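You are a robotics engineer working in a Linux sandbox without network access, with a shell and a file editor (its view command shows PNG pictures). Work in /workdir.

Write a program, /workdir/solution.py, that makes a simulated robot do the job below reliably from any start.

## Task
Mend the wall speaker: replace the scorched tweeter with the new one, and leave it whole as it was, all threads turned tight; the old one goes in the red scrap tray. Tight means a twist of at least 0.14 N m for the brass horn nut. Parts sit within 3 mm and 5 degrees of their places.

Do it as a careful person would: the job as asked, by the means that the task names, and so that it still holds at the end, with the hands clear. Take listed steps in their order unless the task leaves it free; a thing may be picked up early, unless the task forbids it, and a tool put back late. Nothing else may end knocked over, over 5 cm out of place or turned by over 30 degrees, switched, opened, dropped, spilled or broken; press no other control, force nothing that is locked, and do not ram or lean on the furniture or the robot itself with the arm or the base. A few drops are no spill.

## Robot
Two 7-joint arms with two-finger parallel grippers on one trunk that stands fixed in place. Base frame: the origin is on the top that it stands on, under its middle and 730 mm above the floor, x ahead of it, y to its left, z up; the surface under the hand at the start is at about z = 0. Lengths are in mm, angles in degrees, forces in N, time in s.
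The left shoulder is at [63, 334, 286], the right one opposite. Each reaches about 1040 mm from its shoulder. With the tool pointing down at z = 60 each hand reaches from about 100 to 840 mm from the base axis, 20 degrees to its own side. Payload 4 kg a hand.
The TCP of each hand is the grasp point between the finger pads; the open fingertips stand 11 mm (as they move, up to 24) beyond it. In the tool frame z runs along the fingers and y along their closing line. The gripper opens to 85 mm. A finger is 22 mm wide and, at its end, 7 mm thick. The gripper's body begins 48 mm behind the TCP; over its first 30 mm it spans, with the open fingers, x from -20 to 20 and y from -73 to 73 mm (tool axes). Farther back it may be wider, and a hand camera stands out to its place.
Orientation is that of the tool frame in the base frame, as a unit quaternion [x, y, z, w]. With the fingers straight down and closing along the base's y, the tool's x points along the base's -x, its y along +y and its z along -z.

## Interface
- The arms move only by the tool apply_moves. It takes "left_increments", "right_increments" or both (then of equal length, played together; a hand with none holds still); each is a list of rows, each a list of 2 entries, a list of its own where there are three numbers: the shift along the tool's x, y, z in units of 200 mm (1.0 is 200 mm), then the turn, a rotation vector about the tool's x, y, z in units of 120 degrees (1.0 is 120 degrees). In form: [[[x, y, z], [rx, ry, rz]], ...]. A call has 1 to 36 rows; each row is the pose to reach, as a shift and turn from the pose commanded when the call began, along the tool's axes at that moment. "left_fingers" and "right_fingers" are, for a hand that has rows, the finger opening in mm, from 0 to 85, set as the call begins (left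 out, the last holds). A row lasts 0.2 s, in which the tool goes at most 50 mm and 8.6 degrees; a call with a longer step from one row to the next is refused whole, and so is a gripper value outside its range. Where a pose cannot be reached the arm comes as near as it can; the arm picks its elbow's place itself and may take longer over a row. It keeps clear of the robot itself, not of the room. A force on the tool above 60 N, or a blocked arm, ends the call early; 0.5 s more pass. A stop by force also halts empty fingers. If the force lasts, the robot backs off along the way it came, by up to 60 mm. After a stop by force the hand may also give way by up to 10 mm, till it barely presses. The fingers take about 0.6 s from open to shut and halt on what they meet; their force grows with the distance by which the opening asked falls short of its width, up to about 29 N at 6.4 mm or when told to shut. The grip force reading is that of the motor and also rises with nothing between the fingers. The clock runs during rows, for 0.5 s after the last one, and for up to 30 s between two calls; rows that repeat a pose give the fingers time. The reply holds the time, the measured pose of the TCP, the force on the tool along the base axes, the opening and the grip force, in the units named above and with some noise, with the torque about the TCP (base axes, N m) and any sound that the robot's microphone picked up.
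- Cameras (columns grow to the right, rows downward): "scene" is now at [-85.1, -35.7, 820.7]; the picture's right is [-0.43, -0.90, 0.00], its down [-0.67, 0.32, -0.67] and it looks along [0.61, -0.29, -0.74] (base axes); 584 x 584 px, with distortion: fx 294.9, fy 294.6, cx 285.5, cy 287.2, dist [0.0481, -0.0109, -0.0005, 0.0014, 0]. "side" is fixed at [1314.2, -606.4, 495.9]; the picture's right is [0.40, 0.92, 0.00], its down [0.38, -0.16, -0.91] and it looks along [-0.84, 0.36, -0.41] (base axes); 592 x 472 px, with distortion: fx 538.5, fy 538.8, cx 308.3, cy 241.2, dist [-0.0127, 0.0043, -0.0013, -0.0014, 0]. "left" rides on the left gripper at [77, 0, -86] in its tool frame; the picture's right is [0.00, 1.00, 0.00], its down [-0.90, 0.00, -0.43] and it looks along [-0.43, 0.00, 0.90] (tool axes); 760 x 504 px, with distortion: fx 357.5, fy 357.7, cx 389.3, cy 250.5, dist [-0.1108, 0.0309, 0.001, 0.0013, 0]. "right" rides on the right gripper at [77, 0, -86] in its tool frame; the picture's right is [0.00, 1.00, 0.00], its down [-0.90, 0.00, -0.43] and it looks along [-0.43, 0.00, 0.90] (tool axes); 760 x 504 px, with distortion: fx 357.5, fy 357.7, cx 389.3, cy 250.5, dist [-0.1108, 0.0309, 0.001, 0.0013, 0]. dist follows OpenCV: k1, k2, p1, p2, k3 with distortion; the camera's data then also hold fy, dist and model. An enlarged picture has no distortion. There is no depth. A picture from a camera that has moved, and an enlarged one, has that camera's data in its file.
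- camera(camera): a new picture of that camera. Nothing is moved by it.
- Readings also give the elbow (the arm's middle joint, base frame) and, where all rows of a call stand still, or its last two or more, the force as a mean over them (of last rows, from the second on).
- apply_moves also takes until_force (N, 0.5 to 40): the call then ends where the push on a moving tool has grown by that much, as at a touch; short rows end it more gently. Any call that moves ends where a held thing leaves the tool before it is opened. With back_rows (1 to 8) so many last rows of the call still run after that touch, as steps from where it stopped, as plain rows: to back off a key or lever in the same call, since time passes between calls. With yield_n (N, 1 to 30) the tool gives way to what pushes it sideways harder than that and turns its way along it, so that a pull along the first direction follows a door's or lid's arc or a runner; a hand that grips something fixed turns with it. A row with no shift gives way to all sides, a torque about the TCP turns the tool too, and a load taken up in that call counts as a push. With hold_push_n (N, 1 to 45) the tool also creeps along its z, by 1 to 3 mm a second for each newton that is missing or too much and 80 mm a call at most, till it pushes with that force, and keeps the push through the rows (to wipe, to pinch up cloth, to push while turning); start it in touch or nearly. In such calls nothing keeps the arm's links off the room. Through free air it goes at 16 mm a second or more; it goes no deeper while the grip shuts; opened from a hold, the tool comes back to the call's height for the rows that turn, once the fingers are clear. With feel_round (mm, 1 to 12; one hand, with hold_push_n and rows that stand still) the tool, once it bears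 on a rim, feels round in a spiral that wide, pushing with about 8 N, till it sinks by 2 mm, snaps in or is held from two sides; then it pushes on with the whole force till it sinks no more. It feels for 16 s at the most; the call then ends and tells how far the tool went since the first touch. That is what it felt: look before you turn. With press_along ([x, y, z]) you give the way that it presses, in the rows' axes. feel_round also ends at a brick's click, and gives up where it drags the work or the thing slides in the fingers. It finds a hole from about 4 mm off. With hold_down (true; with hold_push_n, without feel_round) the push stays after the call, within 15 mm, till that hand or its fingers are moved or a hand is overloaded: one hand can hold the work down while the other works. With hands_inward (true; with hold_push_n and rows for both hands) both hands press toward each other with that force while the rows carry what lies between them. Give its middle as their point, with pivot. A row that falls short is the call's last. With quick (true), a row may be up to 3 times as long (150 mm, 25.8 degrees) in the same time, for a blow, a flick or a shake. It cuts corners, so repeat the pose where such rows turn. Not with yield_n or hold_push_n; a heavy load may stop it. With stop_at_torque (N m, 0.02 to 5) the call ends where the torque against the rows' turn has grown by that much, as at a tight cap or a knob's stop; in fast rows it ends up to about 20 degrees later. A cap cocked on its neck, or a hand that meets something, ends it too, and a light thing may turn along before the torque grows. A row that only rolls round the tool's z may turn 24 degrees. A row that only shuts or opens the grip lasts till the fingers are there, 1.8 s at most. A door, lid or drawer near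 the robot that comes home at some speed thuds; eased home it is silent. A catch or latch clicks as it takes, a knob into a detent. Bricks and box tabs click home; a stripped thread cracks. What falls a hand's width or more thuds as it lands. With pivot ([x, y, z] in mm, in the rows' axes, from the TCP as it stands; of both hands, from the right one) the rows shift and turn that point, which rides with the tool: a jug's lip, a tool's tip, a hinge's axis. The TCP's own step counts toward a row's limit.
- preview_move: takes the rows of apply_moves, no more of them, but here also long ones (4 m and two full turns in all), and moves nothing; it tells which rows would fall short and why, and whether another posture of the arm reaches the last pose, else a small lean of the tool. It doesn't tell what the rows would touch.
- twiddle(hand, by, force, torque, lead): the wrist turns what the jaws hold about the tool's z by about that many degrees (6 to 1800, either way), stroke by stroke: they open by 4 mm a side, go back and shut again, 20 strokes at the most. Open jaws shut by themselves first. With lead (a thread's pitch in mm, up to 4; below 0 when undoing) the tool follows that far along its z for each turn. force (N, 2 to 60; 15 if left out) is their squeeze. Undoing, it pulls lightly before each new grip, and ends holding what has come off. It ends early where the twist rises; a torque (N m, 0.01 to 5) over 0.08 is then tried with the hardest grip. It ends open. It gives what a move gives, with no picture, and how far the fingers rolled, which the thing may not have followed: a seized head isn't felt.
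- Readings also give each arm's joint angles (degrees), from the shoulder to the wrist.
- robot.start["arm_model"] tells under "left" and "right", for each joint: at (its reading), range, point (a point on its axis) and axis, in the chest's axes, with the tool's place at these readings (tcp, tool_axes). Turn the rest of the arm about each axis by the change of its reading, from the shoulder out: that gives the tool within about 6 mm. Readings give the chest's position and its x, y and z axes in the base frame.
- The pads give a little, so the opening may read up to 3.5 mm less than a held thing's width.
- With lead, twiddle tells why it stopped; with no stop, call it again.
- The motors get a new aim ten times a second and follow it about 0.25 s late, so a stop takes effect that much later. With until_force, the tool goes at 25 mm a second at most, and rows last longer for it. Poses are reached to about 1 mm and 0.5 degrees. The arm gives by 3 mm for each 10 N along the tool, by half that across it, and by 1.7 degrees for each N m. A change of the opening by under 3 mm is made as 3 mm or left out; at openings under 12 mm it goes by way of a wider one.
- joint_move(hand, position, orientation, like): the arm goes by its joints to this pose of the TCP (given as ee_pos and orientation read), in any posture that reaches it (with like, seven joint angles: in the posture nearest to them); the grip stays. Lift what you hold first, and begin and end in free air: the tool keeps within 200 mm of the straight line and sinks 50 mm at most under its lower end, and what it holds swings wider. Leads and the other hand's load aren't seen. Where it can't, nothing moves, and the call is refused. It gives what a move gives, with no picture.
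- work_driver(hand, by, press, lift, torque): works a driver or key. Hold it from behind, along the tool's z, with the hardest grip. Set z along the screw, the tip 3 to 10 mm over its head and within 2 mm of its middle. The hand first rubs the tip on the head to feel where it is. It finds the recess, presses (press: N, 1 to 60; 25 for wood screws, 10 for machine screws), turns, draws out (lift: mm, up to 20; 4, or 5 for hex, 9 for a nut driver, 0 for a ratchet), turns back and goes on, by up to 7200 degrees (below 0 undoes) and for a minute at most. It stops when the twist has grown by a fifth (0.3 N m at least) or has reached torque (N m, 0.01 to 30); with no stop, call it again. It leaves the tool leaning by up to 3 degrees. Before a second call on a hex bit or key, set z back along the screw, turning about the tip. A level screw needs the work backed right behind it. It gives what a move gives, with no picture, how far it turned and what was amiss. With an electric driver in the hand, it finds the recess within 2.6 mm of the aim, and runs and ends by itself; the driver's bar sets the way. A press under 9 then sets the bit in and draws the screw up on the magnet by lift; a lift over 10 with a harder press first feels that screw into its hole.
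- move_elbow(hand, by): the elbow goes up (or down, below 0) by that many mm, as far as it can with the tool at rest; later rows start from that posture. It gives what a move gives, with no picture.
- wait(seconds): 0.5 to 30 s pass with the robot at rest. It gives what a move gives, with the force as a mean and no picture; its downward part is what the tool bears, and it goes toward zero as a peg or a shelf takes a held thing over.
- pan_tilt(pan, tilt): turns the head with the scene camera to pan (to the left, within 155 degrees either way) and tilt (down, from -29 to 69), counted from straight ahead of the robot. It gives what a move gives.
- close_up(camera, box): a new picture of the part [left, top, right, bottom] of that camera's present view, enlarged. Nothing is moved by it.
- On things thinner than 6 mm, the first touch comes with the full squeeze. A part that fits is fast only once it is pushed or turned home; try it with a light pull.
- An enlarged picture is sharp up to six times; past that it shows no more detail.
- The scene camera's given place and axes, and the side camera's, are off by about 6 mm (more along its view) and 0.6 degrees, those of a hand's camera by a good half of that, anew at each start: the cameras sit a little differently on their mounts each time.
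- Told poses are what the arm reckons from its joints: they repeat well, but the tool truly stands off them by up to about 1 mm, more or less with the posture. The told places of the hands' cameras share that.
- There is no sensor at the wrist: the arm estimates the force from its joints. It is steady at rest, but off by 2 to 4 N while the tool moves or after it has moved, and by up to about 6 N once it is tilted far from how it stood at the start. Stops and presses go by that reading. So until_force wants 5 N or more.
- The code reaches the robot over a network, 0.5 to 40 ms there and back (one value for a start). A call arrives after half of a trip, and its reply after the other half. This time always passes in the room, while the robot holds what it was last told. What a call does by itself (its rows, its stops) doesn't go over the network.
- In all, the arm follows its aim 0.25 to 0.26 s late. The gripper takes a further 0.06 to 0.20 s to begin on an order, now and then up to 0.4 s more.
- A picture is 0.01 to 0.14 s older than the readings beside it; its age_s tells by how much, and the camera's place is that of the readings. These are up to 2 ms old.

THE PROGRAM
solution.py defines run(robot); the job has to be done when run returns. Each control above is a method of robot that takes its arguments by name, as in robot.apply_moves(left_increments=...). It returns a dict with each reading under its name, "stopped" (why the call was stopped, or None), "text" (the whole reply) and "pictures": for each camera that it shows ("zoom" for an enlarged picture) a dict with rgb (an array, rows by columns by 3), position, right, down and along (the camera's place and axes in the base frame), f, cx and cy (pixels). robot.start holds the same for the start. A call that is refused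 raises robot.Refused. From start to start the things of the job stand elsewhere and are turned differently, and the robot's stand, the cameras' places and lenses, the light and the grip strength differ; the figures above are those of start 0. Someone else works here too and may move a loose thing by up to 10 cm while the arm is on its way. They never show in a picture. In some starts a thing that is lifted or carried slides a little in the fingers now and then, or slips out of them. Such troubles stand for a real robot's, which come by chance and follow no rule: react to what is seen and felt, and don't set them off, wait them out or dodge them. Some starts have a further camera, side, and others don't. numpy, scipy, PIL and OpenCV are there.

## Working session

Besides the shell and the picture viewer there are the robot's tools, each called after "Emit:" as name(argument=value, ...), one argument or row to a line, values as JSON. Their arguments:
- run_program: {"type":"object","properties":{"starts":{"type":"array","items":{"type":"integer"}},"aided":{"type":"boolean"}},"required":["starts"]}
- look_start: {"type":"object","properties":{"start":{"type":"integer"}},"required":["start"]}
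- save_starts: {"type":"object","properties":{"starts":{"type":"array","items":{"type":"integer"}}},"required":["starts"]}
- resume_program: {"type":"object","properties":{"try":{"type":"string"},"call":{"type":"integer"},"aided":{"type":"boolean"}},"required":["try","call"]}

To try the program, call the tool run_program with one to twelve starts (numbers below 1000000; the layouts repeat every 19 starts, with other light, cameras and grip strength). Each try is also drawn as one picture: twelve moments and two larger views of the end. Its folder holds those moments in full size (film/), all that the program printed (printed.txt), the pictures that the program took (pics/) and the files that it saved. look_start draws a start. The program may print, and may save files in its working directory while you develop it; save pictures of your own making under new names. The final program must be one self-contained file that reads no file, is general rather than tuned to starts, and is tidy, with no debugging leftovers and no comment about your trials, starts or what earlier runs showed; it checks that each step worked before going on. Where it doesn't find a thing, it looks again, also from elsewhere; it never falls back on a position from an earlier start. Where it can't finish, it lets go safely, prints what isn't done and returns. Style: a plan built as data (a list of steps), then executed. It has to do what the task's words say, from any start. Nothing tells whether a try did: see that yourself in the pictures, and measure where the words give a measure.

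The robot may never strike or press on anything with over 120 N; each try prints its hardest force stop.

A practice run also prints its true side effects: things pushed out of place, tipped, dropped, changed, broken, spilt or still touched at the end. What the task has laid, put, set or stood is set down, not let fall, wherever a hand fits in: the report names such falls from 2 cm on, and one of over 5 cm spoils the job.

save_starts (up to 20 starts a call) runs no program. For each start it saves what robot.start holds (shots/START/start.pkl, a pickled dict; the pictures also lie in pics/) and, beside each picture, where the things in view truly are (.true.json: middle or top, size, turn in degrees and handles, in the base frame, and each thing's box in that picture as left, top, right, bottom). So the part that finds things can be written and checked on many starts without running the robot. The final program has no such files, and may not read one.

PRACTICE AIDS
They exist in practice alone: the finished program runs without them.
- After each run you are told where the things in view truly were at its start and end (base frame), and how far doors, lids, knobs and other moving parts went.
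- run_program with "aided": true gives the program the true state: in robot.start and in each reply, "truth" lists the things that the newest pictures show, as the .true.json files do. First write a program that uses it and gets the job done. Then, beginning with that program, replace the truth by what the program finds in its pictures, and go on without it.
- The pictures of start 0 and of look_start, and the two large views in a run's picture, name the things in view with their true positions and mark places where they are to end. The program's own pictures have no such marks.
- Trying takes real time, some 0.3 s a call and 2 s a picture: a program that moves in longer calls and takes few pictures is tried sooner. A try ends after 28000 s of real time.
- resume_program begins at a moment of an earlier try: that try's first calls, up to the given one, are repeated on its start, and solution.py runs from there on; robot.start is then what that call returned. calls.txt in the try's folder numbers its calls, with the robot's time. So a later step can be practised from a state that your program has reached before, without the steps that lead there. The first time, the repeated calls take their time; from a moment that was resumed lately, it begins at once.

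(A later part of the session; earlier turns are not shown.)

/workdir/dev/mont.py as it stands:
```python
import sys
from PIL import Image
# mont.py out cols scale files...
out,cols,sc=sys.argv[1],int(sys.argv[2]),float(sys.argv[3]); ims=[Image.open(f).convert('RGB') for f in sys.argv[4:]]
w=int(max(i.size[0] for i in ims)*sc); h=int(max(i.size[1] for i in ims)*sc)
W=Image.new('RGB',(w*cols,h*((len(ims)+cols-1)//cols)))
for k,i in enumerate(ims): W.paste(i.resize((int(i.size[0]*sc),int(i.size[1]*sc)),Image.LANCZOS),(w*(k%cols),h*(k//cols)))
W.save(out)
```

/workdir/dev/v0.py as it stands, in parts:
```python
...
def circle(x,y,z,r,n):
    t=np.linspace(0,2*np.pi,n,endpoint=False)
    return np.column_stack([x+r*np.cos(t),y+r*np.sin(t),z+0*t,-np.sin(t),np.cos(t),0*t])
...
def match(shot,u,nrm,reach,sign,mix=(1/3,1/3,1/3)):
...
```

View /tmp/m.png

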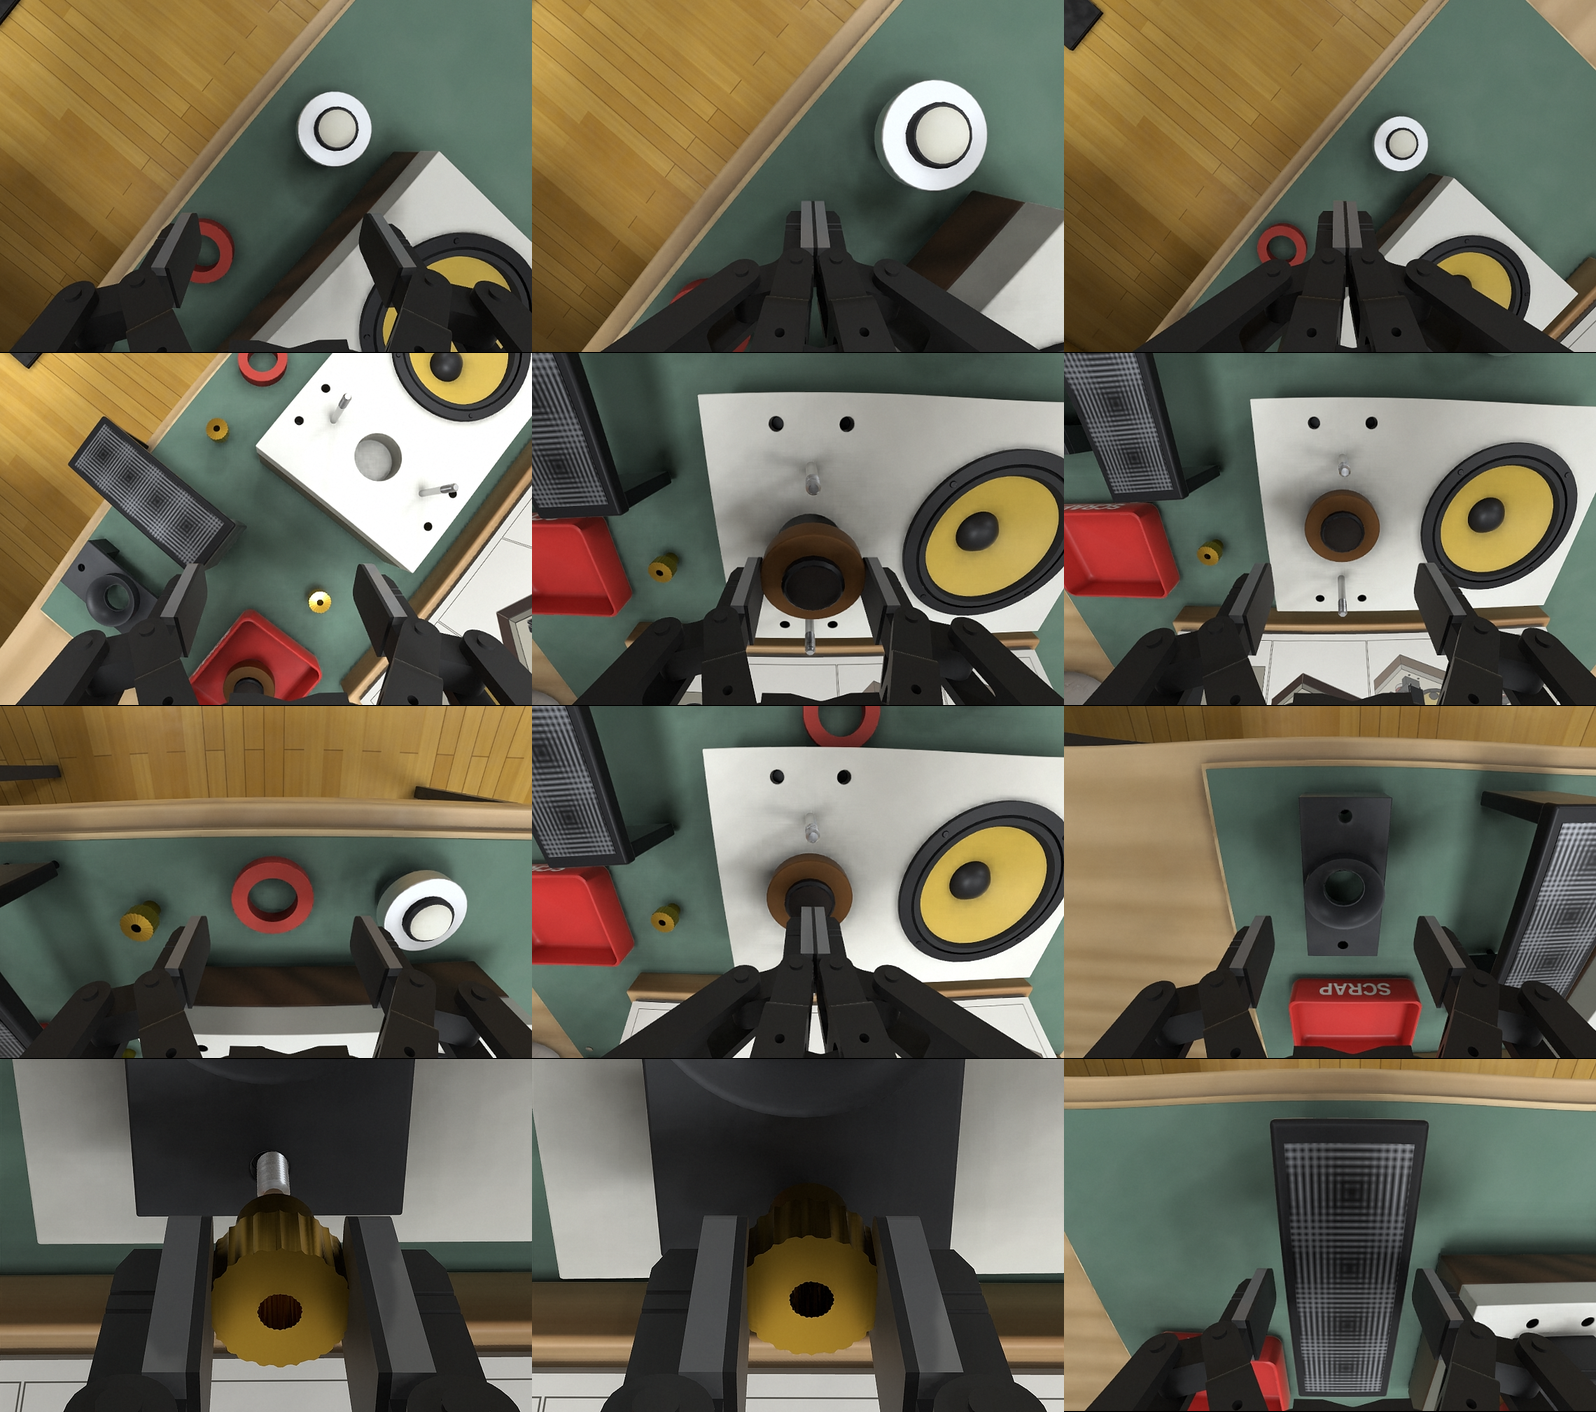

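```bash
cd /workdir; sed -n '/^def run/,$p' runs/006_start0/solution.py; cut -c1-170 runs/006_start0/printed.txt | head -30;  cut -c1-170 runs/006_start0/printed.txt | tail -14; python - <<'E'
import pickle,numpy as np
from PIL import Image
for s in (0,2,8,11,14,29):
    for n,pts in (('o0',None),):
        pass
def c(f,*pts):
    im=np.array(Image.open(f)).astype(float); print(f,[tuple(np.median(im[y-2:y+3,x-2:x+3].reshape(-1,3),0).astype(int).tolist()) for x,y in pts])
c('runs/003_start0/n0.png',(330,150),(100,150+80),(200,300),(560,250),(397,335),(360,170),(100,290),(600,130),(580,215))
c('runs/007_start0/r0.png',(355,250),(398,200),(398,255))
c('runs/009_start0/w1.png',(510,200),(590,190),(495,200),(640,330),(710,330))
E
```

```text
def run(robot):
    a=Arm(robot); D=down(45)
    a.go(S(0,-48,180)); roll(a,-130)
    jm(a,S(60,-130,180),D)
    a.go(S(60,-135,60)); a.go(S(60,-135,40),step=2,until_force=5,tag='down'); a.go(fingers=34); a.go(S(60,-135,80)); a.cam('c0'); a.go(S(60,-135,170))
    a.go(S(0,48,170)); roll(a,-173); a.go(S(0,48,134))
    t=time.time()
    for i in range(12):
        a.go(fingers=0,tag='grip')
        roll(a,240,dz=0.0)
        p=a.p.copy(); z0=a.last['right_ee_pos'][2]
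        a.go(p+[0,0,3],hold=2,tag='pull')
        print('  rise',a.last['right_ee_pos'][2]-z0)
        if a.last['right_contact_force'][2]>-3: break
        a.go(p+[0,0,0.667],tag='back')
        a.go(fingers=32,tag='open')
        roll(a,-240)
    print('real',time.time()-t)
    a.go(a.p+[0,0,20]); a.cam('c1'); truth(a,'nut')
 t 259.0 p [  0.6 -47.9 179.9] F [-0.1, 0.4, -1.0] Tz -0.2 o 21.6 g 29.3 q [-22, 49, -40, 65, 30, 75, 160] 
roll t 261.1 p [  0.7 -48.1 180.8] F [0.1, -0.9, -0.5] Tz 0.06 o 21.6 g 28.7 q [22, 53, 61, 67, -46, 82, 78] 
jm t 264.6 p [  59.3 -129.8  179.4] F [-0.8, 0.7, -1.8] Tz -0.07 o 21.6 g 28.7 q [5, 46, 0, 59, 0, 74, 39] 
 t 265.9 p [  59.8 -135.9   60.2] F [-0.3, 0.9, -1.8] Tz 0.01 o 21.6 g 28.5 q [5, 54, -1, 67, 0, 59, 39] 
   >> stopped in row 8 (right hand): the force on the tool changed by as much as was asked; the commanded pose now lies on the row's line, as far along as the tool got {}
down t 268.0 p [  60.2 -134.8   47.7] F [0.0, 0.3, -1.2] Tz 0.1 o 21.6 g 28.9 q [5, 55, -1, 67, 0, 58, 39] STOP
 t 268.9 p [  60.3 -134.8   49. ] F [0.1, -0.2, -0.5] Tz 0.1 o 34.3 g 0.1 q [5, 55, -1, 67, 0, 58, 39] 
 t 269.6 p [  60.6 -134.6   80.1] F [2.1, 0.6, -0.8] Tz 0.03 o 34.3 g 0.1 q [5, 53, -1, 66, 0, 61, 39] 
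 t 270.9 p [  60.2 -135.5  170.6] F [0.6, 0.3, -0.5] Tz 0.01 o 34.3 g 0.1 q [5, 48, -1, 59, 1, 73, 39] 
 t 272.6 p [ -0.4  47.6 171.4] F [0.1, 0.1, -1.8] Tz -0.02 o 34.3 g 0.1 q [-13, 37, -2, 80, 1, 63, 56] 
roll t 275.9 p [ -0.9  47.  170.8] F [-0.7, -0.4, 0.0] Tz -0.06 o 34.3 g 0.1 q [23, 53, 72, 82, -50, 81, -78] 
 t 276.8 p [ -0.7  47.5 135.1] F [0.5, 0.6, -0.1] Tz 0.2 o 34.3 g 0.1 q [22, 55, 70, 84, -52, 77, -77] 
grip t 277.7 p [  0.4  47.5 134.9] F [-1.6, 2.1, 0.4] Tz 0.18 o 21.1 g 28.7 q [22, 55, 70, 84, -52, 77, -77] 
roll t 281.4 p [  0.5  47.9 135.7] F [-5.3, 1.6, 0.2] Tz -0.14 o 21.1 g 28.7 q [-43, 56, -65, 82, 51, 74, 87] 
pull t 282.6 p [  0.5  47.9 135.7] F [-3.8, 1.4, -4.8] Tz -0.15 o 21.1 g 28.5 q [-43, 56, -65, 82, 51, 74, 87] 
  rise 0.0
back t 283.3 p [  0.5  47.9 135.7] F [-4.9, 1.3, -0.6] Tz -0.13 o 21.1 g 29.0 q [-43, 56, -65, 82, 51, 74, 87] 
open t 285.0 p [  0.3  47.8 135.9] F [0.7, 0.0, -0.9] Tz -0.03 o 31.9 g 0.1 q [-43, 56, -65, 81, 51, 74, 88] 
roll t 288.9 p [-1.000e-01  4.680e+01  1.351e+02] F [0.2, 0.0, -1.5] Tz -0.03 o 31.9 g 0.0 q [23, 56, 70, 84, -53, 77, -77] 
grip t 289.8 p [  0.6  47.8 135.1] F [-1.7, 1.3, -1.0] Tz -0.08 o 21.6 g 28.7 q [22, 56, 70, 84, -53, 78, -77] 
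roll t 293.6 p [  0.3  47.9 136. ] F [-6.6, 1.7, -0.9] Tz -0.02 o 21.6 g 28.5 q [-43, 56, -65, 81, 51, 75, 87] 
pull t 294.7 p [  0.3  47.9 136. ] F [-4.8, 1.6, -6.3] Tz -0.01 o 21.6 g 28.8 q [-43, 56, -65, 81, 51, 75, 87] 
  rise 0.0
back t 295.4 p [  0.3  47.9 136. ] F [-6.3, 1.5, -0.8] Tz -0.01 o 21.6 g 29.0 q [-43, 56, -65, 81, 51, 75, 87] 
open t 297.2 p [1.000e-01 4.790e+01 1.361e+02] F [-1.5, -0.8, -0.8] Tz 0.02 o 32.4 g 0.0 q [-43, 56, -65, 81, 51, 75, 88] 
roll t 301.2 p [ -0.6  47.2 136.2] F [-0.7, -0.4, -0.4] Tz -0.16 o 32.4 g 0.1 q [22, 54, 69, 84, -52, 76, -77] 
grip t 302.3 p [  0.5  47.6 136.2] F [-2.4, 1.0, 0.1] Tz -0.24 o 19.9 g 28.4 q [22, 54, 68, 84, -51, 76, -78] 
roll t 306.1 p [ -0.2  48.  137.1] F [-3.6, 2.0, 1.2] Tz 0.07 o 19.9 g 28.5 q [-42, 54, -61, 81, 48, 73, 89] 
pull t 307.2 p [ -0.3  47.9 137.1] F [-2.5, 2.1, -3.7] Tz 0.07 o 19.9 g 29.2 q [-42, 55, -62, 81, 48, 73, 89] 
  rise 0.0
roll t 376.6 p [-1.000e-01  4.790e+01  1.411e+02] F [-3.8, 1.5, 1.3] Tz -0.06 o 19.9 g 28.6 q [-42, 54, -62, 81, 48, 74, 89] 
pull t 377.7 p [-1.000e-01  4.790e+01  1.411e+02] F [-2.7, 1.5, -3.6] Tz -0.05 o 19.9 g 28.2 q [-42, 54, -62, 81, 48, 74, 89] 
  rise 0.0
back t 378.4 p [-1.000e-01  4.790e+01  1.411e+02] F [-3.7, 1.6, 0.0] Tz -0.05 o 19.9 g 28.7 q [-42, 54, -62, 81, 48, 74, 89] 
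open t 379.9 p [-1.000e-01  4.790e+01  1.411e+02] F [0.4, 0.0, -0.3] Tz 0.0 o 32.4 g 0.1 q [-42, 54, -62, 81, 48, 74, 89] 
roll t 383.8 p [ -0.8  47.7 141.2] F [-0.4, -0.3, -0.5] Tz -0.17 o 32.4 g 0.1 q [22, 54, 69, 84, -51, 77, -78] 
grip t 384.9 p [  0.4  47.7 141.3] F [-2.1, 1.0, 0.3] Tz -0.11 o 21.1 g 28.5 q [22, 54, 69, 84, -51, 77, -78] 
roll t 388.7 p [ -0.6  47.8 141.7] F [-3.0, 2.1, 1.6] Tz -0.03 o 21.1 g 28.7 q [-44, 58, -68, 81, 54, 77, 86] 
pull t 389.8 p [ -0.4  47.9 143.4] F [-0.1, 1.4, -0.9] Tz 0.07 o 21.1 g 28.9 q [-44, 58, -69, 81, 54, 77, 86] 
  rise 1.700000000000017
real 79.43925213813782
 t 390.5 p [ -0.4  47.7 164.7] F [0.2, 0.0, -1.7] Tz -0.14 o 21.1 g 28.7 q [-44, 56, -69, 79, 52, 79, 87] 
    {'name': 'brass horn nut', 'centre': [668.0, -269.0, 22.0], 'size': [22.0, 22.0, 23.0], 'yaw': 131.0, 'tilt': 0, 'foot_top_z': [10.0, 33.0]}
    {'name': 'brass horn nut', 'centre': [581.0, -441.0, 138.0], 'size': [22.0, 22.0, 23.0], 'yaw': 14.0, 'tilt': 0, 'foot_top_z': [127.0, 150.0]}
runs/003_start0/n0.png [(131, 129, 124), (187, 51, 48), (81, 100, 89), (192, 165, 83), (191, 152, 52), (66, 65, 67), (180, 51, 48), (63, 64, 66), (62, 63, 65)]
runs/007_start0/r0.png [(123, 44, 38), (57, 40, 29), (35, 32, 29)]
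runs/009_start0/w1.png [(247, 253, 255), (228, 229, 218), (74, 88, 79), (29, 24, 17), (105, 104, 97)]
```

```bash
mkdir -p /workdir/src; cd /workdir/src; cat > a_model.py <<'E'
"""Replace the scorched tweeter of a wall speaker.

Every thing of the job is modelled as a few coloured blocks and drums. The models serve to find
the things in the pictures of the hand camera, to measure how a part sits in the fingers and to
keep the hand clear of its surroundings. Lengths are in mm, angles in degrees; a pose is a
4 x 4 matrix in the base frame.
"""
import math
from collections import namedtuple

import cv2
import numpy as np
from scipy import ndimage
from scipy.optimize import least_squares
from scipy.spatial.transform import Rotation

# ---------------------------------------------------------------------------------------- poses

inv = np.linalg.inv
norm = np.linalg.norm


def pose(at=(0, 0, 0), turn=(0, 0, 0)):
    """The pose with this position and this rotation vector."""
    result = np.eye(4)
    result[:3, :3] = Rotation.from_rotvec(np.array(turn, float), degrees=True).as_matrix()
    result[:3, 3] = at
    return result


def frame(at, axes):
    result = pose(at)
    result[:3, :3] = Rotation.from_matrix(axes).as_matrix()
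    return result


def shift(x=0.0, y=0.0, z=0.0):
    return pose((x, y, z))


def spin(x=0.0, y=0.0, z=0.0):
    return pose(turn=(x, y, z))


def carried(by, points):
    return np.asarray(points, float) @ by[:3, :3].T + by[:3, 3]


def turn_of(matrix):
    return Rotation.from_matrix(matrix[:3, :3]).as_rotvec(degrees=True)


def heading(vector):
    return math.degrees(math.atan2(vector[1], vector[0]))


def wrapped(angle, period=360):
    return (angle + period / 2) % period - period / 2


def angle_between(a, b):
    return math.degrees(math.acos(np.clip(a @ b, -1, 1)))


def unit(vectors):
    return vectors / np.maximum(norm(vectors, axis=-1, keepdims=True), 1e-9)


# --------------------------------------------------------------------------------------- shapes

MAT_LEVEL = 10.0
GREEN, WHITE, SILVER, GREY = (80, 108, 93), (200, 200, 195), (230, 235, 240), (105, 107, 112)
DARK, RED, BROWN = (42, 42, 45), (170, 48, 44), (100, 58, 28)
BRASS, YELLOW, CREAM = (185, 140, 35), (190, 162, 65), (215, 215, 200)
VAGUE = (np.nan,) * 3
NO_EDGES, TOP_EDGES, ALL_EDGES = range(3)

Solid = namedtuple("Solid", "colour middle half round bore edges")


def block(colour, x, y, z, edges=ALL_EDGES):
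    """A box; a single number for x or y means that far to either side."""
    spans = np.array([(-s, s) if np.isscalar(s) else sorted(s) for s in (x, y, z)], float)
    return Solid(colour, spans.mean(1), np.ptp(spans, axis=1) / 2, False, 0, edges)


def drum(colour, radius, z, at=(0, 0), bore=0, edges=ALL_EDGES):
    half = np.array([radius, radius, (z[1] - z[0]) / 2])
    return Solid(colour, np.array([*at, np.mean(z)]), half, True, bore, edges)


def outline(solid, spacing):
    """Points along the edges of a solid, each followed by the direction of its edge."""
    rows = []
    levels = (1, -1) if solid.edges != TOP_EDGES else (1,)
    if solid.round:
        for radius in filter(None, (solid.half[0], solid.bore)):
            for t in np.linspace(0, 2 * np.pi, max(14, int(6.3 * radius / spacing)), False):
                c, s = math.cos(t), math.sin(t)
                rows += [(radius * c, radius * s, k * solid.half[2], -s, c, 0) for k in levels]
    else:
        for axis in (0, 1, 2)[:1 + len(levels)]:
            count = math.ceil(2 * solid.half[axis] / spacing)
            for t in (2 * np.arange(count) + 1) / count - 1:
                for signs in ((1, 1), (1, -1), (-1, 1), (-1, -1)):
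                    point = np.insert(np.array(signs, float), axis, t)
                    if axis == 2 or point[2] in levels:
                        rows.append((*point * solid.half, *np.eye(3)[axis]))
    return np.array(rows) + (*solid.middle, 0, 0, 0)


class Shape:
    """Solids about an origin under their middle. `face` is the height of what shows from above,
    `period` the turn after which the shape looks the same (0 if it is round), `width` its size
    between the fingers and `grip` the height of the TCP when it is held."""

    def __init__(self, solids, face=0, period=0, width=0, grip=0, spacing=3):
        self.solids, self.face, self.period = solids, face, period
        self.width, self.grip = width, grip
        self.points = np.vstack([outline(s._replace(edges=ALL_EDGES), 8)[:, :3] for s in solids])
        traced = [outline(s, spacing) for s in solids if s.edges != NO_EDGES]
        self.edges = np.vstack(traced) if traced else None
        self.radius = norm(self.points[:, :2], axis=1).max()
        self.height = self.points[:, 2].max()


def tweeter(flange, dome):
    return Shape([drum(DARK, 19.5, (0, 16)), drum(flange, 25.8, (16, 28)),
                  drum(DARK, 14.7, (28, 33)), drum(dome, 12, (33, 34.5), edges=TOP_EDGES),
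                  drum(dome, 6, (34.5, 38), edges=NO_EDGES)],
                 face=28, width=52, grip=38, spacing=2)


SIDES = (-1, 1)
WOOFER = (-120, 0)
SPEAKER = Shape(
    [block(VAGUE, (-193, 57), 85, (0, 48), NO_EDGES), block(WHITE, (-193, 57), 85, (48, 60), TOP_EDGES),
     drum(DARK, 61.15, (60, 62.3), WOOFER, 56, TOP_EDGES), drum(DARK, 57, (59, 60), WOOFER, 0, NO_EDGES),
     drum(YELLOW, 45, (59, 59.5), WOOFER, 0, TOP_EDGES), drum(DARK, 14, (59, 60), WOOFER, 0, NO_EDGES)]
    + [drum(DARK, 3.7, (59, 60), (18 * i, 70.3 * j), 0, TOP_EDGES) for i in SIDES for j in SIDES]
    + [drum(VAGUE, 3, (60, 101), (0, 48 * j), 0, NO_EDGES) for j in SIDES],
    face=60, period=360, spacing=6)
TRAY_FLOOR = 4
TRAY = Shape(
    [block(RED, 60, 50, (0, TRAY_FLOOR), NO_EDGES)]
    + [block(RED, (57 * i, 60 * i), 50, (0, 30), TOP_EDGES) for i in SIDES]
    + [block(RED, 60, (47 * j, 50 * j), (0, 30), TOP_EDGES) for j in SIDES],
    face=25, period=180, spacing=5)
GUARD = Shape(
    [block(DARK, 26.7, 75.7, (66.3, 72.7)), block(GREY, 21.5, 68, (72.7, 73.2), TOP_EDGES)]
    + [block(DARK, 25, (66 * j, 75.7 * j), (9, 66.3)) for j in SIDES]
    + [drum(DARK, 3, (0, 9), (18 * i, 70.3 * j), 0, NO_EDGES) for i in SIDES for j in SIDES],
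    face=73, period=180, width=54, grip=75)
PLATE = Shape(
    [block(DARK, 27, 59, (23, 28)), drum(DARK, 25.6, (28, 39), edges=NO_EDGES),
     drum(VAGUE, 16, (38, 39), edges=NO_EDGES)]
    + [block(DARK, 27, (37 * j, 59 * j), (0, 23)) for j in SIDES],
    face=28, period=180, width=54, grip=38)
NUT = Shape(
    [drum(BRASS, 7.5, (0, 11), edges=NO_EDGES), drum(BRASS, 10.8, (11, 23)),
     drum(DARK, 3.2, (22, 23), edges=TOP_EDGES)],
    face=23, width=21.5, grip=36, spacing=1.2)
RING = Shape([drum(RED, 25.8, (0, 11), bore=16)], face=11, width=52, grip=21, spacing=2)

# The parts, and where their origins lie in the speaker's frame once they are fitted.
PARTS = {
    "guard": (GUARD, (0, 0, 51)),
    "first nut": (NUT, (0, -48, 88)),
    "second nut": (NUT, (0, 48, 88)),
    "horn plate": (PLATE, (0, 0, 60)),
    "spacer ring": (RING, (0, 0, 72)),
    "old tweeter": (tweeter(BROWN, DARK), (0, 0, 44)),
    "new tweeter": (tweeter(SILVER, CREAM), (0, 0, 44)),
}


def fingertip(opening):
    """How far the fingertips stand beyond the TCP."""
    return 24 - 13 * (opening / 85) ** 2


def hand_shape(opening):
    """The gripper and its camera in the tool frame."""
    gap, tip = opening / 2, fingertip(opening)
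    boxes = [(20, 62 + gap / 4, (-78, -42)), (40, 62, (-200, -78)), ((55, 102), 30, (-130, -72))]
    for j in SIDES:
        boxes += [(11, (j * gap, j * (gap + 7)), (tip - 40, tip)),
                  (11, (j * gap, j * (gap + 14)), (tip - 40, tip - 10)),
                  (20, (j * (gap - 4), j * (gap + 30)), (-48, tip - 36))]
    return Shape([block(VAGUE, *box, NO_EDGES) for box in boxes])


class Body:
    """A shape at a pose."""

    def __init__(self, shape, place=None):
        self.shape, self.pose = shape, place

    def distance(self, points):
        """From each point to the surface; below zero inside."""
        local = carried(inv(self.pose), points)
        nearest = np.full(len(points), np.inf)
        for solid in self.shape.solids:
            beyond = abs(local - solid.middle) - solid.half
            if solid.round:
                beyond[:, 0] = norm((local - solid.middle)[:, :2], axis=1) - solid.half[0]
                beyond = beyond[:, ::2]
            gap = norm(np.maximum(beyond, 0), axis=1) + np.minimum(beyond.max(1), 0)
            nearest = np.minimum(nearest, gap)
        return nearest


def through_circle(start, rays, radius):
    """Where rays enter and leave an upright cylinder about the origin."""
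    a = (rays[:, :2] ** 2).sum(1)
    b = rays[:, :2] @ start[:2]
    square = b * b - a * (start[:2] @ start[:2] - radius ** 2)
    root = np.sqrt(np.maximum(square, 0))
    return np.where(square > 0, (-b - root) / a, np.inf), (-b + root) / a


def cast(eye, targets, bodies):
    """How far the rays from the eye through the targets go, and the colour that they meet.
    Of two solids with much the same surface the later one shows."""
    depth = np.full(len(targets), np.inf)
    colour = np.tile(np.array(GREEN, float), (len(targets), 1))
    for body in bodies:
        rays = unit(targets - eye) @ body.pose[:3, :3] + 1e-9
        for solid in body.shape.solids:
            start = carried(inv(body.pose), eye) - solid.middle
            near = (-np.sign(rays) * solid.half - start) / rays
            far = (np.sign(rays) * solid.half - start) / rays
            enter, leave = near.max(1), far.min(1)
            normal = -np.sign(rays) * (near == enter[:, None])
            if solid.round:
                wall, out = through_circle(start, rays, solid.half[0])
                enter, leave = np.maximum(wall, near[:, 2]), np.minimum(out, far[:, 2])
                outward = np.ones(len(rays))
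                if solid.bore:
                    into, across = through_circle(start, rays, solid.bore)
                    hollow = (into <= enter) & (enter <= across)
                    enter, outward = np.where(hollow, across, enter), np.where(hollow, -1, 1)
                radial = unit((start + np.minimum(enter, 1e6)[:, None] * rays) * (1, 1, 0))
                normal = np.where((enter > near[:, 2])[:, None], radial * outward[:, None],
                                  -np.sign(rays) * (0, 0, 1))
            hit = (0 < enter) & (enter < leave) & (enter < depth + 0.9)
            light = 0.6 + 0.4 * np.maximum(normal[hit] @ body.pose[2, :3], 0)
            depth[hit], colour[hit] = enter[hit], light[:, None] * solid.colour
    return depth, colour


E
cat > b_vision.py <<'E'
# --------------------------------------------------------------------------------------- vision

NOMINAL_MOUNT = shift(77, 0, -86.2) @ spin(y=-25.5) @ spin(z=90)
# Brightness, green against purple and red against blue; shadows change the first most.
OPPONENT = np.array([[0.12, 0.12, 0.12], [-0.5, 1, -0.5], [0.6, 0, -0.6]], np.float32)

# How freely a fit may shift and turn a body along and about its own x, y and z.
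ON_MAT = (30, 30, 0, 0, 0, 15)
IN_FINGERS = (1, 10, 10, 12, 0.7, 0.7)
ANY_WAY = (10, 10, 10, 10, 10, 10)
FIXED = (0,) * 6

Fit = namedtuple("Fit", "pose support seen mount")


class Shot:
    """A picture of the hand camera, with the tool's pose and the camera's place on the tool."""

    def __init__(self, picture, mount, opening):
        self.rgb = picture["rgb"].astype(np.float32)
        self.focal = np.array([picture["f"], picture.get("fy", picture["f"])])
        self.centre = np.array([picture["cx"], picture["cy"]]) - 0.5
        self.lens = np.array(picture.get("dist", np.zeros(5)), float)
        self.zoom = max(1.0, self.focal[0] / 500)
        self.tones = cv2.GaussianBlur(self.rgb, (0, 0), 0.8 * self.zoom) @ OPPONENT.T
        axes = np.column_stack([picture[k] for k in ("right", "down", "along")])
        self.tool = frame(picture["position"], axes) @ inv(NOMINAL_MOUNT)
        self.mount = mount
        self.hand = Body(hand_shape(opening), self.tool)

    @property
    def eye(self):
        return (self.tool @ self.mount)[:3, 3]

    def pixels(self, points, mount=None):
        local = carried(inv(self.tool @ (self.mount if mount is None else mount)), points)
        x, y = np.clip(local[:, :2] / np.maximum(local[:, 2:], 1e-3), -2, 2).T
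        k1, k2, p1, p2, _ = self.lens
        rr = x * x + y * y
        radial = 1 + k1 * rr + k2 * rr * rr
        bent = np.column_stack([x * radial + 2 * p1 * x * y + p2 * (rr + 2 * x * x),
                                y * radial + 2 * p2 * x * y + p1 * (rr + 2 * y * y)])
        return bent * self.focal + self.centre

    def shows(self, pixels):
        return ((pixels > 5) & (pixels < np.array(self.rgb.shape[1::-1]) - 6)).all(1)

    def plan_view(self, image, grid, fill):
        """The picture as it lies on a grid of points."""
        where = self.pixels(grid.reshape(-1, 3)).reshape(*grid.shape[:2], 2).astype(np.float32)
        return cv2.remap(image, where, None, cv2.INTER_LINEAR, borderValue=fill)


def level_grid(middle, reach, cell, z):
    steps = np.arange(-round(reach / cell), round(reach / cell) + 1) * cell
    x, y = np.meshgrid(middle[0] + steps, middle[1] + steps)
    return np.dstack([x, y, np.full_like(x, z, dtype=float)])


def find_edges(shot, body, others, reach):
    """Look across each edge of the body that should show, up to `reach` pixels to either side,
    for the change of colour that belongs there."""
    points = carried(body.pose, body.shape.edges[:, :3])
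    along = body.shape.edges[:, 3:] @ body.pose[:3, :3].T
    across = unit(np.cross(along, points - shot.eye))
    distance = norm(points - shot.eye, axis=1)
    aside = across * (1.3 * shot.zoom * distance / shot.focal[0])[:, None]
    depth, colour = cast(shot.eye, np.vstack([points, points + aside, points - aside]),
                         [*others, body, shot.hand])
    _, ahead, behind = np.split(colour, 3)
    change = np.nan_to_num(ahead - behind) @ OPPONENT.T
    pixels = shot.pixels(points)
    keep = (depth[:len(points)] > distance - 1.5) & (norm(change, axis=1) > 12) & shot.shows(pixels)
    if not keep.any():
        return keep, np.zeros((0, 2)), np.zeros((0, 2)), np.zeros(0, bool)
    pixels, change = pixels[keep], change[keep]
    normal = unit(shot.pixels(points[keep] + 0.1 * along[keep]) - pixels) @ ((0, 1), (-1, 0))
    normal *= np.sign(((shot.pixels((points + aside)[keep]) - pixels) * normal).sum(1))[:, None]

    steps = np.arange(-2 * reach - 4, 2 * reach + 5) * shot.zoom / 2
    lines = (pixels[:, None] + normal[:, None] * steps[:, None]).astype(np.float32)
    profile = cv2.remap(shot.tones, lines, None, cv2.INTER_CUBIC, borderMode=cv2.BORDER_REPLICATE)
    slope, steps = profile[:, 4:] - profile[:, :-4], steps[2:-2]
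    strength = np.einsum("nkc,nc->nk", slope, unit(change))
    likeness = np.clip(strength / (norm(slope, axis=2) + 1e-6), 0, 1)
    before, middle, after = strength[:, :-2], strength[:, 1:-1], strength[:, 2:]
    merit = np.where((middle >= before) & (middle > after), np.sqrt(np.maximum(middle, 0)), 0)
    merit *= likeness[:, 1:-1] ** 2 * np.exp(-0.5 * (steps[1:-1] / (reach * shot.zoom)) ** 2)
    best = np.arange(len(pixels)), merit.argmax(1)
    a, b, c = before[best], middle[best], after[best]
    offset = steps[1:-1][best[1]] + shot.zoom / 4 * (a - c) / np.minimum(a - 2 * b + c, -1e-6)
    found = (merit[best] > 0) & (b > np.maximum(2.5, 0.1 * norm(change, axis=1)))
    return keep, pixels + normal * offset[:, None], normal, found


def fit(shots, body, others, freedom, reaches=(12, 8, 5, 3, 2), mount_freedom=FIXED):
    """Move a body (and, given the freedom, the camera's mount) till its edges lie on those in
    the pictures. `support` is the share of them that do so in the end, `seen` their number."""
    pivot = shift(z=body.shape.face)
    scale = np.array([*freedom, *mount_freedom], float)
    if not body.shape.period:
        scale[5] = 0
    free = scale > 0
    mount = shots[0].mount

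    def poses(values):
        change = np.zeros(12)
        change[free] = values * scale[free]
        return (body.pose @ pivot @ pose(change[:3], change[3:6]) @ inv(pivot),
                mount @ pose(change[6:9], change[9:]))

    def misses(values):
        place, camera = poses(values)
        return np.concatenate([
            ((shot.pixels(carried(place, body.shape.edges[keep, :3]), camera) - target)
             * normal).sum(1)[found] / shot.zoom
            for shot, (keep, target, normal, found) in zip(shots, matches)])

    values = np.zeros(free.sum())
    for reach in reaches:
        place, camera = poses(values)
        for shot in shots:
            shot.mount = camera
        matches = [find_edges(shot, Body(body.shape, place), others, reach) for shot in shots]
        values = least_squares(lambda v: np.r_[misses(v), v], values, loss="cauchy",
                               f_scale=max(0.5, reach / 5), max_nfev=12).x
    place, camera = poses(values)
    seen = int((abs(misses(values)) < 1).sum())
    return Fit(place, seen / max(1, sum(len(match[3]) for match in matches)), seen, camera)


def candidates(shot, shape, level, count=4):
    """The poses, standing at this level, at which the picture looks most like the shape."""
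    cell = float(np.clip(shape.radius / 20, 1.5, 4))
    below = shot.eye[2] - level - shape.face
    grid = level_grid(shot.eye, min(1.6 * below, 600), cell, level + shape.face)
    view = shot.plan_view(shot.tones, grid, (OPPONENT @ GREEN).tolist())
    squares = (view ** 2).sum(2)
    patch = level_grid((0, 0), shape.radius + 3 * cell, cell, shape.face)
    best, best_yaw = np.zeros(view.shape[:2]), np.zeros(view.shape[:2])
    for yaw in range(0, shape.period or 1, 6):
        depth, colour = cast(np.array([0, 0, 1e5]), patch.reshape(-1, 3), [Body(shape, spin(z=yaw))])
        inside = np.isfinite(depth).reshape(patch.shape[:2])
        mask = ndimage.binary_dilation(inside, iterations=3)
        mask = (mask & np.isfinite(colour[:, 0]).reshape(mask.shape)).astype(np.float32)
        model = (np.nan_to_num(colour) @ OPPONENT.T).reshape(*mask.shape, 3)
        model = (model - model[mask > 0].mean(0)) * mask[..., None]
        agreement = sum(cv2.filter2D(view[..., c], -1, model[..., c]) for c in range(3))
        spread = (cv2.filter2D(squares, -1, mask)
                  - (cv2.filter2D(view, -1, mask) ** 2).sum(2) / mask.sum())
        score = 2 * agreement / (spread + (model ** 2).sum())
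        best_yaw[score > best] = yaw
        best = np.maximum(best, score)
    peaks = np.argwhere((best > 0.25) & (best == ndimage.maximum_filter(best, 9)))
    peaks = sorted(map(tuple, peaks), key=lambda peak: -best[peak])[:count]
    return [pose((*grid[peak][:2], level), (0, 0, best_yaw[peak])) for peak in peaks]


E
cd ../dev; cat > vt.py <<'E'
import sys,time,pickle,glob
exec(open('/workdir/src/a_model.py').read()+open('/workdir/src/b_vision.py').read())
np.set_printoptions(suppress=True,precision=2,linewidth=170)
def load(f,mount=NOMINAL_MOUNT,opening=None):
    r=pickle.load(open(f,'rb')); o=opening if opening is not None else r.get('read',{}).get('right_opening',85)
    return Shot(list(r['pictures'].values())[0],mount,o)
def draw(shot,body,others,name,gamma=.7):
    keep,t,n,f=find_edges(shot,body,others,2)
    im=(255*(shot.rgb[...,::-1]/255)**gamma).astype(np.uint8).copy()
    px=shot.pixels(carried(body.pose,body.shape.edges[keep,:3])); m=abs(((px-t)*n).sum(1))/shot.zoom
    for q,ff,mm in zip(px,f,m): cv2.circle(im,tuple(np.round(q*16).astype(int).tolist()),20,(0,255,0) if ff and mm<1 else (0,200,255) if ff else (255,0,255),-1,cv2.LINE_AA,4)
    cv2.imwrite(name,im)
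def show(T): return np.r_[T[:3,3],turn_of(T)] if abs(T[2,2]-1)<1e-6 else np.r_[T[:3,3],heading(T[:3,0]),np.degrees(T[2,:2])]
def stack(T,names=('guard','first nut','second nut','horn plate','spacer ring','old tweeter')): return [Body(PARTS[n][0],T@shift(*PARTS[n][1])) for n in names]
def calib(run,verbose=True):
    s=load(f'{run}/o0.pkl'); t=time.time(); cs=candidates(s,SPEAKER,10); t1=time.time()-t
    fs=[fit([s],Body(SPEAKER,c),stack(c),ON_MAT) for c in cs]
    if verbose: print(run[-8:],'%.1f %.1f'%(t1,time.time()-t),[(show(c)[[0,1,5]].round(),round(f.support,2),f.seen) for c,f in zip(cs,fs)])
    T=max(fs,key=lambda f:f.seen).pose
    shots=[load(f'{run}/c{i}.pkl') for i in range(5)]; t=time.time()
    f=fit(shots,Body(SPEAKER,T),stack(T),ON_MAT,(20,14,8,5,3,2,2),(10,10,10,2,2,2))
    if verbose: print('   ',show(f.pose),round(f.support,2),f.seen,'mount',(f.mount-NOMINAL_MOUNT)[:3,3],turn_of(inv(NOMINAL_MOUNT)@f.mount),'%.1f'%(time.time()-t))
    return f
if __name__=='__main__':
    for st in (0,2,8,11,14,29):
        run=f'../runs/013_start{st}'; f=calib(run); s=load(f'{run}/c0.pkl',f.mount); T=f.pose
        if st==0: draw(load(f'{run}/c1.pkl',f.mount),Body(SPEAKER,T),stack(T),'/tmp/d0.png')
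        for n,sh in (('tray',TRAY),('tw',PARTS['new tweeter'][0])):
            s=load(f'{run}/o0.pkl',f.mount); t=time.time(); cs=candidates(s,sh,10); fs=[fit([s],Body(sh,c),[Body(SPEAKER,T)]+stack(T),ON_MAT,(5,3,2)) for c in cs]
            print('   ',n,'%.1f'%(time.time()-t),[(show(g.pose)[[0,1,5]].round(1),round(g.support,2),g.seen) for c,g in zip(cs,fs)])
            if st==0: draw(s,Body(sh,fs[0].pose),[],f'/tmp/d{n}.png')
E
python vt.py; python cal.py
```

```text
3_start0 3.7 4.1 [(array([ 622., -402.,  132.]), 0.97, 201), (array([ 782., -582.,  -48.]), 0.77, 151), (array([ 798., -562.,  -36.]), 0.78, 151), (array([ 630., -590., -126.]), 0.63, 131)]
    [ 614.19 -405.48   10.      0.      0.    135.23] 0.98 1016 mount [-0.44 -4.72 -0.76] [-0.    0.23 -0.23] 0.6
    tray 1.4 [(array([ 409.8, -271.2,  135.3]), 0.47, 66), (array([ 779. , -832.8,   44.8]), 0.18, 22), (array([ 286.2, -820.7,  102. ]), 0.0, 0), (array([444.6, -18.4, 135.3]), 0.18, 16)]
    tw 0.5 [(array([ 800.3, -385.4,    0. ]), 0.85, 194), (array([ 796.4, -499.3,    0. ]), 0.0, 0), (array([ 697.4, -599.8,    0. ]), 0.0, 0), (array([ 622.4, -526.3,    0. ]), 0.0, 0)]
3_start2 3.7 4.1 [(array([ 625., -405.,  132.]), 0.58, 120), (array([ 785., -585.,  -48.]), 0.41, 81), (array([ 645., -597., -120.]), 0.29, 66), (array([ 609., -565., -144.]), 0.35, 76)]
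    [ 613.98 -405.71   10.      0.      0.    135.58] 0.94 984 mount [-2.89 -1.78  5.56] [ 0.13 -0.15 -0.46] 0.6
    tray 1.6 [(array([ 409.8, -272. ,  135.5]), 0.44, 62), (array([ 778. , -835.1,   45.3]), 0.2, 22), (array([ 281.9, -821.9,  101.7]), 0.48, 14), (array([440.9, -21.9, 135.7]), 0.2, 17)]
    tw 0.5 [(array([ 793.3, -497.8,    0. ]), 1.0, 9), (array([ 697.3, -595.5,    0. ]), 1.0, 1), (array([ 623.6, -526.2,    0. ]), 0.0, 0)]
3_start8 3.9 4.3 [(array([ 613., -414.,  138.]), 0.63, 134), (array([ 793., -574.,  -42.]), 0.53, 95), (array([ 633., -590., -126.]), 0.57, 118), (array([ 613., -574., -138.]), 0.59, 113)]
    [ 614.16 -406.62   10.      0.      0.    135.16] 0.96 988 mount [-2.27 -1.59  4.74] [ 0.24 -0.05  0.25] 0.7
    tray 1.7 [(array([ 410.9, -272.3,  135.7]), 0.31, 44), (array([ 773.7, -839.3,   44.8]), 0.19, 21), (array([448.1, -17.8, 135.3]), 0.18, 16), (array([ 290.5, -820.9,   50.7]), 0.27, 9)]
    tw 0.6 [(array([ 780.8, -657.5,    0. ]), 0.75, 190), (array([ 792.8, -500.8,    0. ]), 1.0, 7), (array([ 697.7, -596. ,    0. ]), 1.0, 5), (array([ 624.8, -523.1,    0. ]), 1.0, 2)]
_start11 3.8 4.2 [(array([ 815., -610.,  -48.]), 0.52, 101), (array([ 655., -430.,  132.]), 0.72, 147), (array([ 639., -590., -144.]), 0.42, 102), (array([ 667., -618., -126.]), 0.43, 94)]
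    [ 651.02 -442.17   10.      0.      0.    135.37] 0.92 957 mount [-1.43 -4.19 -3.64] [-0.15  0.51 -0.04] 0.6
    tray 1.5 [(array([ 446.1, -306.3,  136.1]), 0.49, 68), (array([476.6, -55.5, 135.4]), 0.2, 17), (array([ 847. , -835.5,   45.2]), 0.32, 23)]
    tw 0.5 [(array([ 788. , -689.2,    0. ]), 0.71, 182), (array([ 832.8, -537.1,    0. ]), 1.0, 3), (array([ 738.8, -633.5,    0. ]), 1.0, 7)]
_start14 3.8 4.2 [(array([ 623., -407.,  132.]), 0.6, 124), (array([ 783., -587.,  -48.]), 0.47, 94), (array([ 631., -595., -126.]), 0.43, 88), (array([ 603., -567., -144.]), 0.41, 95)]
    [ 615.3  -407.02   10.      0.      0.    134.72] 0.96 1022 mount [ 0.42 -0.1   5.92] [-0.15 -0.16 -0.02] 0.6
    tray 1.5 [(array([ 412.1, -271.3,  134. ]), 0.38, 53), (array([ 779.2, -834.2,   44.6]), 0.19, 22), (array([ 269.3, -856.8,  115.3]), 0.54, 13), (array([448.2, -20.9, 134.7]), 0.19, 17)]
    tw 0.5 [(array([ 886.3, -578.2,    0. ]), 0.76, 178), (array([ 791.3, -503.7,    0. ]), 1.0, 10), (array([ 696.3, -597.8,    0. ]), 1.0, 12), (array([ 623.6, -524.5,    0. ]), 1.0, 8)]
_start29 3.8 4.2 [(array([ 610., -410.,  138.]), 0.92, 199), (array([ 790., -570.,  -42.]), 0.71, 135), (array([ 642., -594., -120.]), 0.58, 130), (array([ 810., -538.,  -24.]), 0.58, 124)]
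    [ 614.28 -406.26   10.      0.      0.    134.93] 0.97 989 mount [-1.24  1.32 -2.23] [ 0.27 -0.36  0.19] 0.7
    tray 1.6 [(array([ 411.3, -270.8,  133.5]), 0.33, 46), (array([ 779.8, -834.1,   44.5]), 0.2, 24), (array([449.5, -17.2, 135. ]), 0.18, 16), (array([ 804.2, -806.5,   45.1]), 0.2, 19)]
    tw 0.5 [(array([ 836.6, -633.6,    0. ]), 0.75, 188), (array([ 791.6, -501.8,    0. ]), 1.0, 8), (array([ 697. , -595.9,    0. ]), 1.0, 12), (array([ 623.9, -522.7,    0. ]), 1.0, 6)]
3_start0 mount [-0.34 -4.69 -1.13] [ 0.01  0.22 -0.23] pose [ 614.19 -405.51  135.23] guard [0.01 0.13 0.01] lens [0. 0. 0. 0.] mad [0.12 0.11 0.1  0.09 0.15 0.11]
    g [   0.1  -120.11   72.42   61.26   69.47   45.02   20.67   68.03    1.54]
3_start2 mount [-2.71 -1.55  5.34] [ 0.11 -0.22 -0.32] pose [ 614.01 -405.61  135.4 ] guard [0.07 0.26 0.01] lens [0. 0. 0. 0.] mad [0.12 0.13 0.14 0.1  0.12 0.15]
    g [   0.1  -120.12   72.3    61.18   69.42   45.1    20.75   68.14    1.22]
3_start8 mount [-2.23 -1.84  4.54] [0.25 0.02 0.09] pose [ 614.18 -406.79  135.34] guard [ 0.08  0.09 -0.02] lens [0. 0. 0. 0.] mad [0.16 0.15 0.09 0.12 0.2  0.17]
    g [   0.03 -119.85   72.45   61.09   69.71   45.05   20.65   67.89    1.64]
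_start11 mount [-1.39 -3.82 -4.22] [-0.11  0.39  0.31] pose [ 651.19 -442.07  134.99] guard [ 0.45  0.24 -0.01] lens [0. 0. 0. 0.] mad [0.19 0.28 0.16 0.12 0.25 0.15]
    g [   0.2  -120.08   72.21   61.24   69.23   45.23   20.9    68.34    0.78]
_start14 mount [ 0.53 -0.14  5.79] [-0.17 -0.16 -0.02] pose [ 615.31 -407.05  134.72] guard [0.21 0.11 0.01] lens [0. 0. 0. 0.] mad [0.14 0.17 0.12 0.09 0.15 0.15]
    g [   0.01 -119.95   72.5    61.24   69.54   44.99   20.66   68.07    1.21]
_start29 mount [-1.37  1.45 -1.8 ] [ 0.25 -0.38  0.18] pose [ 614.29 -406.22  134.93] guard [ 0.07  0.26 -0.02] lens [0. 0. 0. 0.] mad [0.13 0.13 0.22 0.16 0.16 0.14]
    g [  -0.22 -119.82   72.35   61.1    69.57   44.91   20.65   67.91    1.03]
```

```bash
cd /workdir/dev; cat > vt2.py <<'E'
from vt import *
C=calib('../runs/013_start0',False); M=C.mount; T0=C.pose
def L(r,n): return load(f'../runs/{r}_start0/{n}.pkl',M)
def rel(T,P): return show(inv(T)@P)
k=0
def test(tag,s,body,others,fr,ref,reach=(8,5,3,2)):
    global k
    f=fit([s],body,others,fr,reach); print(f'{k} {tag:22s}',rel(ref,f.pose),'sup %.2f'%f.support,f.seen,'/',len(body.shape.edges))
    draw(s,Body(body.shape,f.pose),others,f'/tmp/e{k:02d}.png'); k+=1; return f
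def spk(s,names): 
    f=fit([s],Body(SPEAKER,T0),stack(T0,names),ON_MAT,(8,5,3,2)); print('   speaker',show(f.pose),'%.2f'%f.support); return f.pose
def inhand(s,shape): return Body(shape,s.tool@spin(y=180)@spin(z=-90)@shift(z=-shape.grip))
if __name__=='__main__':
    sel=sys.argv[1]
    P=lambda n:PARTS[n][0]
    if sel=='seat':
        for r,n,name,rest in (('003','top0','guard',list(PARTS)[1:6]),('003','n0','first nut',['second nut','horn plate']),('003','n0','second nut',['first nut','horn plate']),('003','n0','horn plate',['first nut','second nut','spacer ring','old tweeter']),('007','p0','horn plate',['spacer ring','old tweeter']),('007','r0','spacer ring',['old tweeter']),('007','t0','old tweeter',[])):
            s=L(r,n); T=spk(s,rest+[name]); seat=T@shift(*PARTS[name][1])
            test(n+' '+name,s,Body(P(name),seat@shift(1,-1,1)),[Body(SPEAKER,T)]+stack(T,rest),ANY_WAY,seat)
        s=L('007','t4'); c=candidates(s,TRAY,10)[0]; f=test('tray',s,Body(TRAY,c),[],ON_MAT,T0)
        c=candidates(s,P('old tweeter'),14); print([rel(T0,x)[:2] for x in c]); test('old in tray',s,Body(P('old tweeter'),c[0]),[Body(TRAY,f.pose)],ANY_WAY,T0)
    if sel=='mat':
        for r,n,name in (('009','w3','guard'),('009','w3','horn plate'),('009','w3','first nut'),('009','w3','spacer ring'),('009','w0','new tweeter'),('010','x0','spacer ring'),('010','y0','horn plate'),('003','g4','guard'),('007','nutpark','first nut')):
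            s=L(r,n); t=time.time(); c=candidates(s,P(name),10); print('   %.1f'%(time.time()-t),[(rel(T0,x)[:2].round(),round(g.support,2),g.seen) for x in c for g in [fit([s],Body(P(name),x),[Body(SPEAKER,T0)],ON_MAT,(8,5,3,2))]])
            test(n+' '+name,s,Body(P(name),c[0]),[Body(SPEAKER,T0)],ON_MAT,T0)
    if sel=='hand':
        for r,n,name,rest in (('003','g1','guard',list(PARTS)[1:6]),('003','g2','guard',list(PARTS)[1:6]),('004','a2z','first nut',['horn plate']),('011','n2z','first nut',['horn plate']),('011','n3z','first nut',['horn plate']),('007','p2','horn plate',['spacer ring','old tweeter']),('007','r3','spacer ring',['old tweeter']),('007','t2','old tweeter',[]),('010','w6','old tweeter',[])):
            s=L(r,n); b=inhand(s,P(name)); print('  tool',rel(T0,s.tool)[:3],rel(T0,b.pose))
            test(n+' '+name,s,b,[Body(SPEAKER,T0)]+stack(T0,rest),IN_FINGERS,b.pose,(12,8,5,3,2))
E
rm -f /tmp/e??.png; python vt2.py seat;  python mont.py /tmp/m.png 3 0.75 /tmp/e??.png
```

```text
   speaker [ 614.13 -404.95   10.      0.      0.    135.24] 1.00
0 top0 guard             [-0.08  0.8   3.59 -0.04  0.01  0.9 ] sup 0.91 283 / 738
   speaker [ 614.01 -405.56   10.      0.      0.    135.25] 0.99
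1 n0 first nut           [-0.05  1.18  0.6   0.   -0.15  3.22] sup 0.80 76 / 128
   speaker [ 614.01 -405.56   10.      0.      0.    135.25] 0.99
2 n0 second nut          [-0.11  1.9  -1.29  0.   -0.19  1.36] sup 0.98 86 / 128
   speaker [ 614.01 -405.56   10.      0.      0.    135.25] 0.99
3 n0 horn plate          [ 0.03  0.17  0.36  0.   -0.04 -0.51] sup 0.87 106 / 512
   speaker [ 614.23 -405.77   10.      0.      0.    135.24] 0.96
4 p0 horn plate          [-0.08  0.11  0.23 -0.02 -0.45 -0.5 ] sup 0.74 92 / 512
   speaker [ 614.39 -406.03   10.      0.      0.    135.16] 0.96
5 r0 spacer ring         [ 0.02 -0.32  0.64 -0.   -0.08 -0.45] sup 0.93 158 / 262
   speaker [ 614.42 -406.29   10.      0.      0.    135.19] 0.91
6 t0 old tweeter         [ 0.19 -0.36  0.55  0.    0.22 -0.41] sup 0.99 163 / 413
7 tray                   [241.75  49.13  -0.     0.     0.     0.15] sup 0.61 92 / 184
[array([204.96,  19.78]), array([277.09,  19.49])]
8 old in tray            [ 206.3    21.99   -0.24 -135.23    0.3    -1.08] sup 0.11 18 / 413
```

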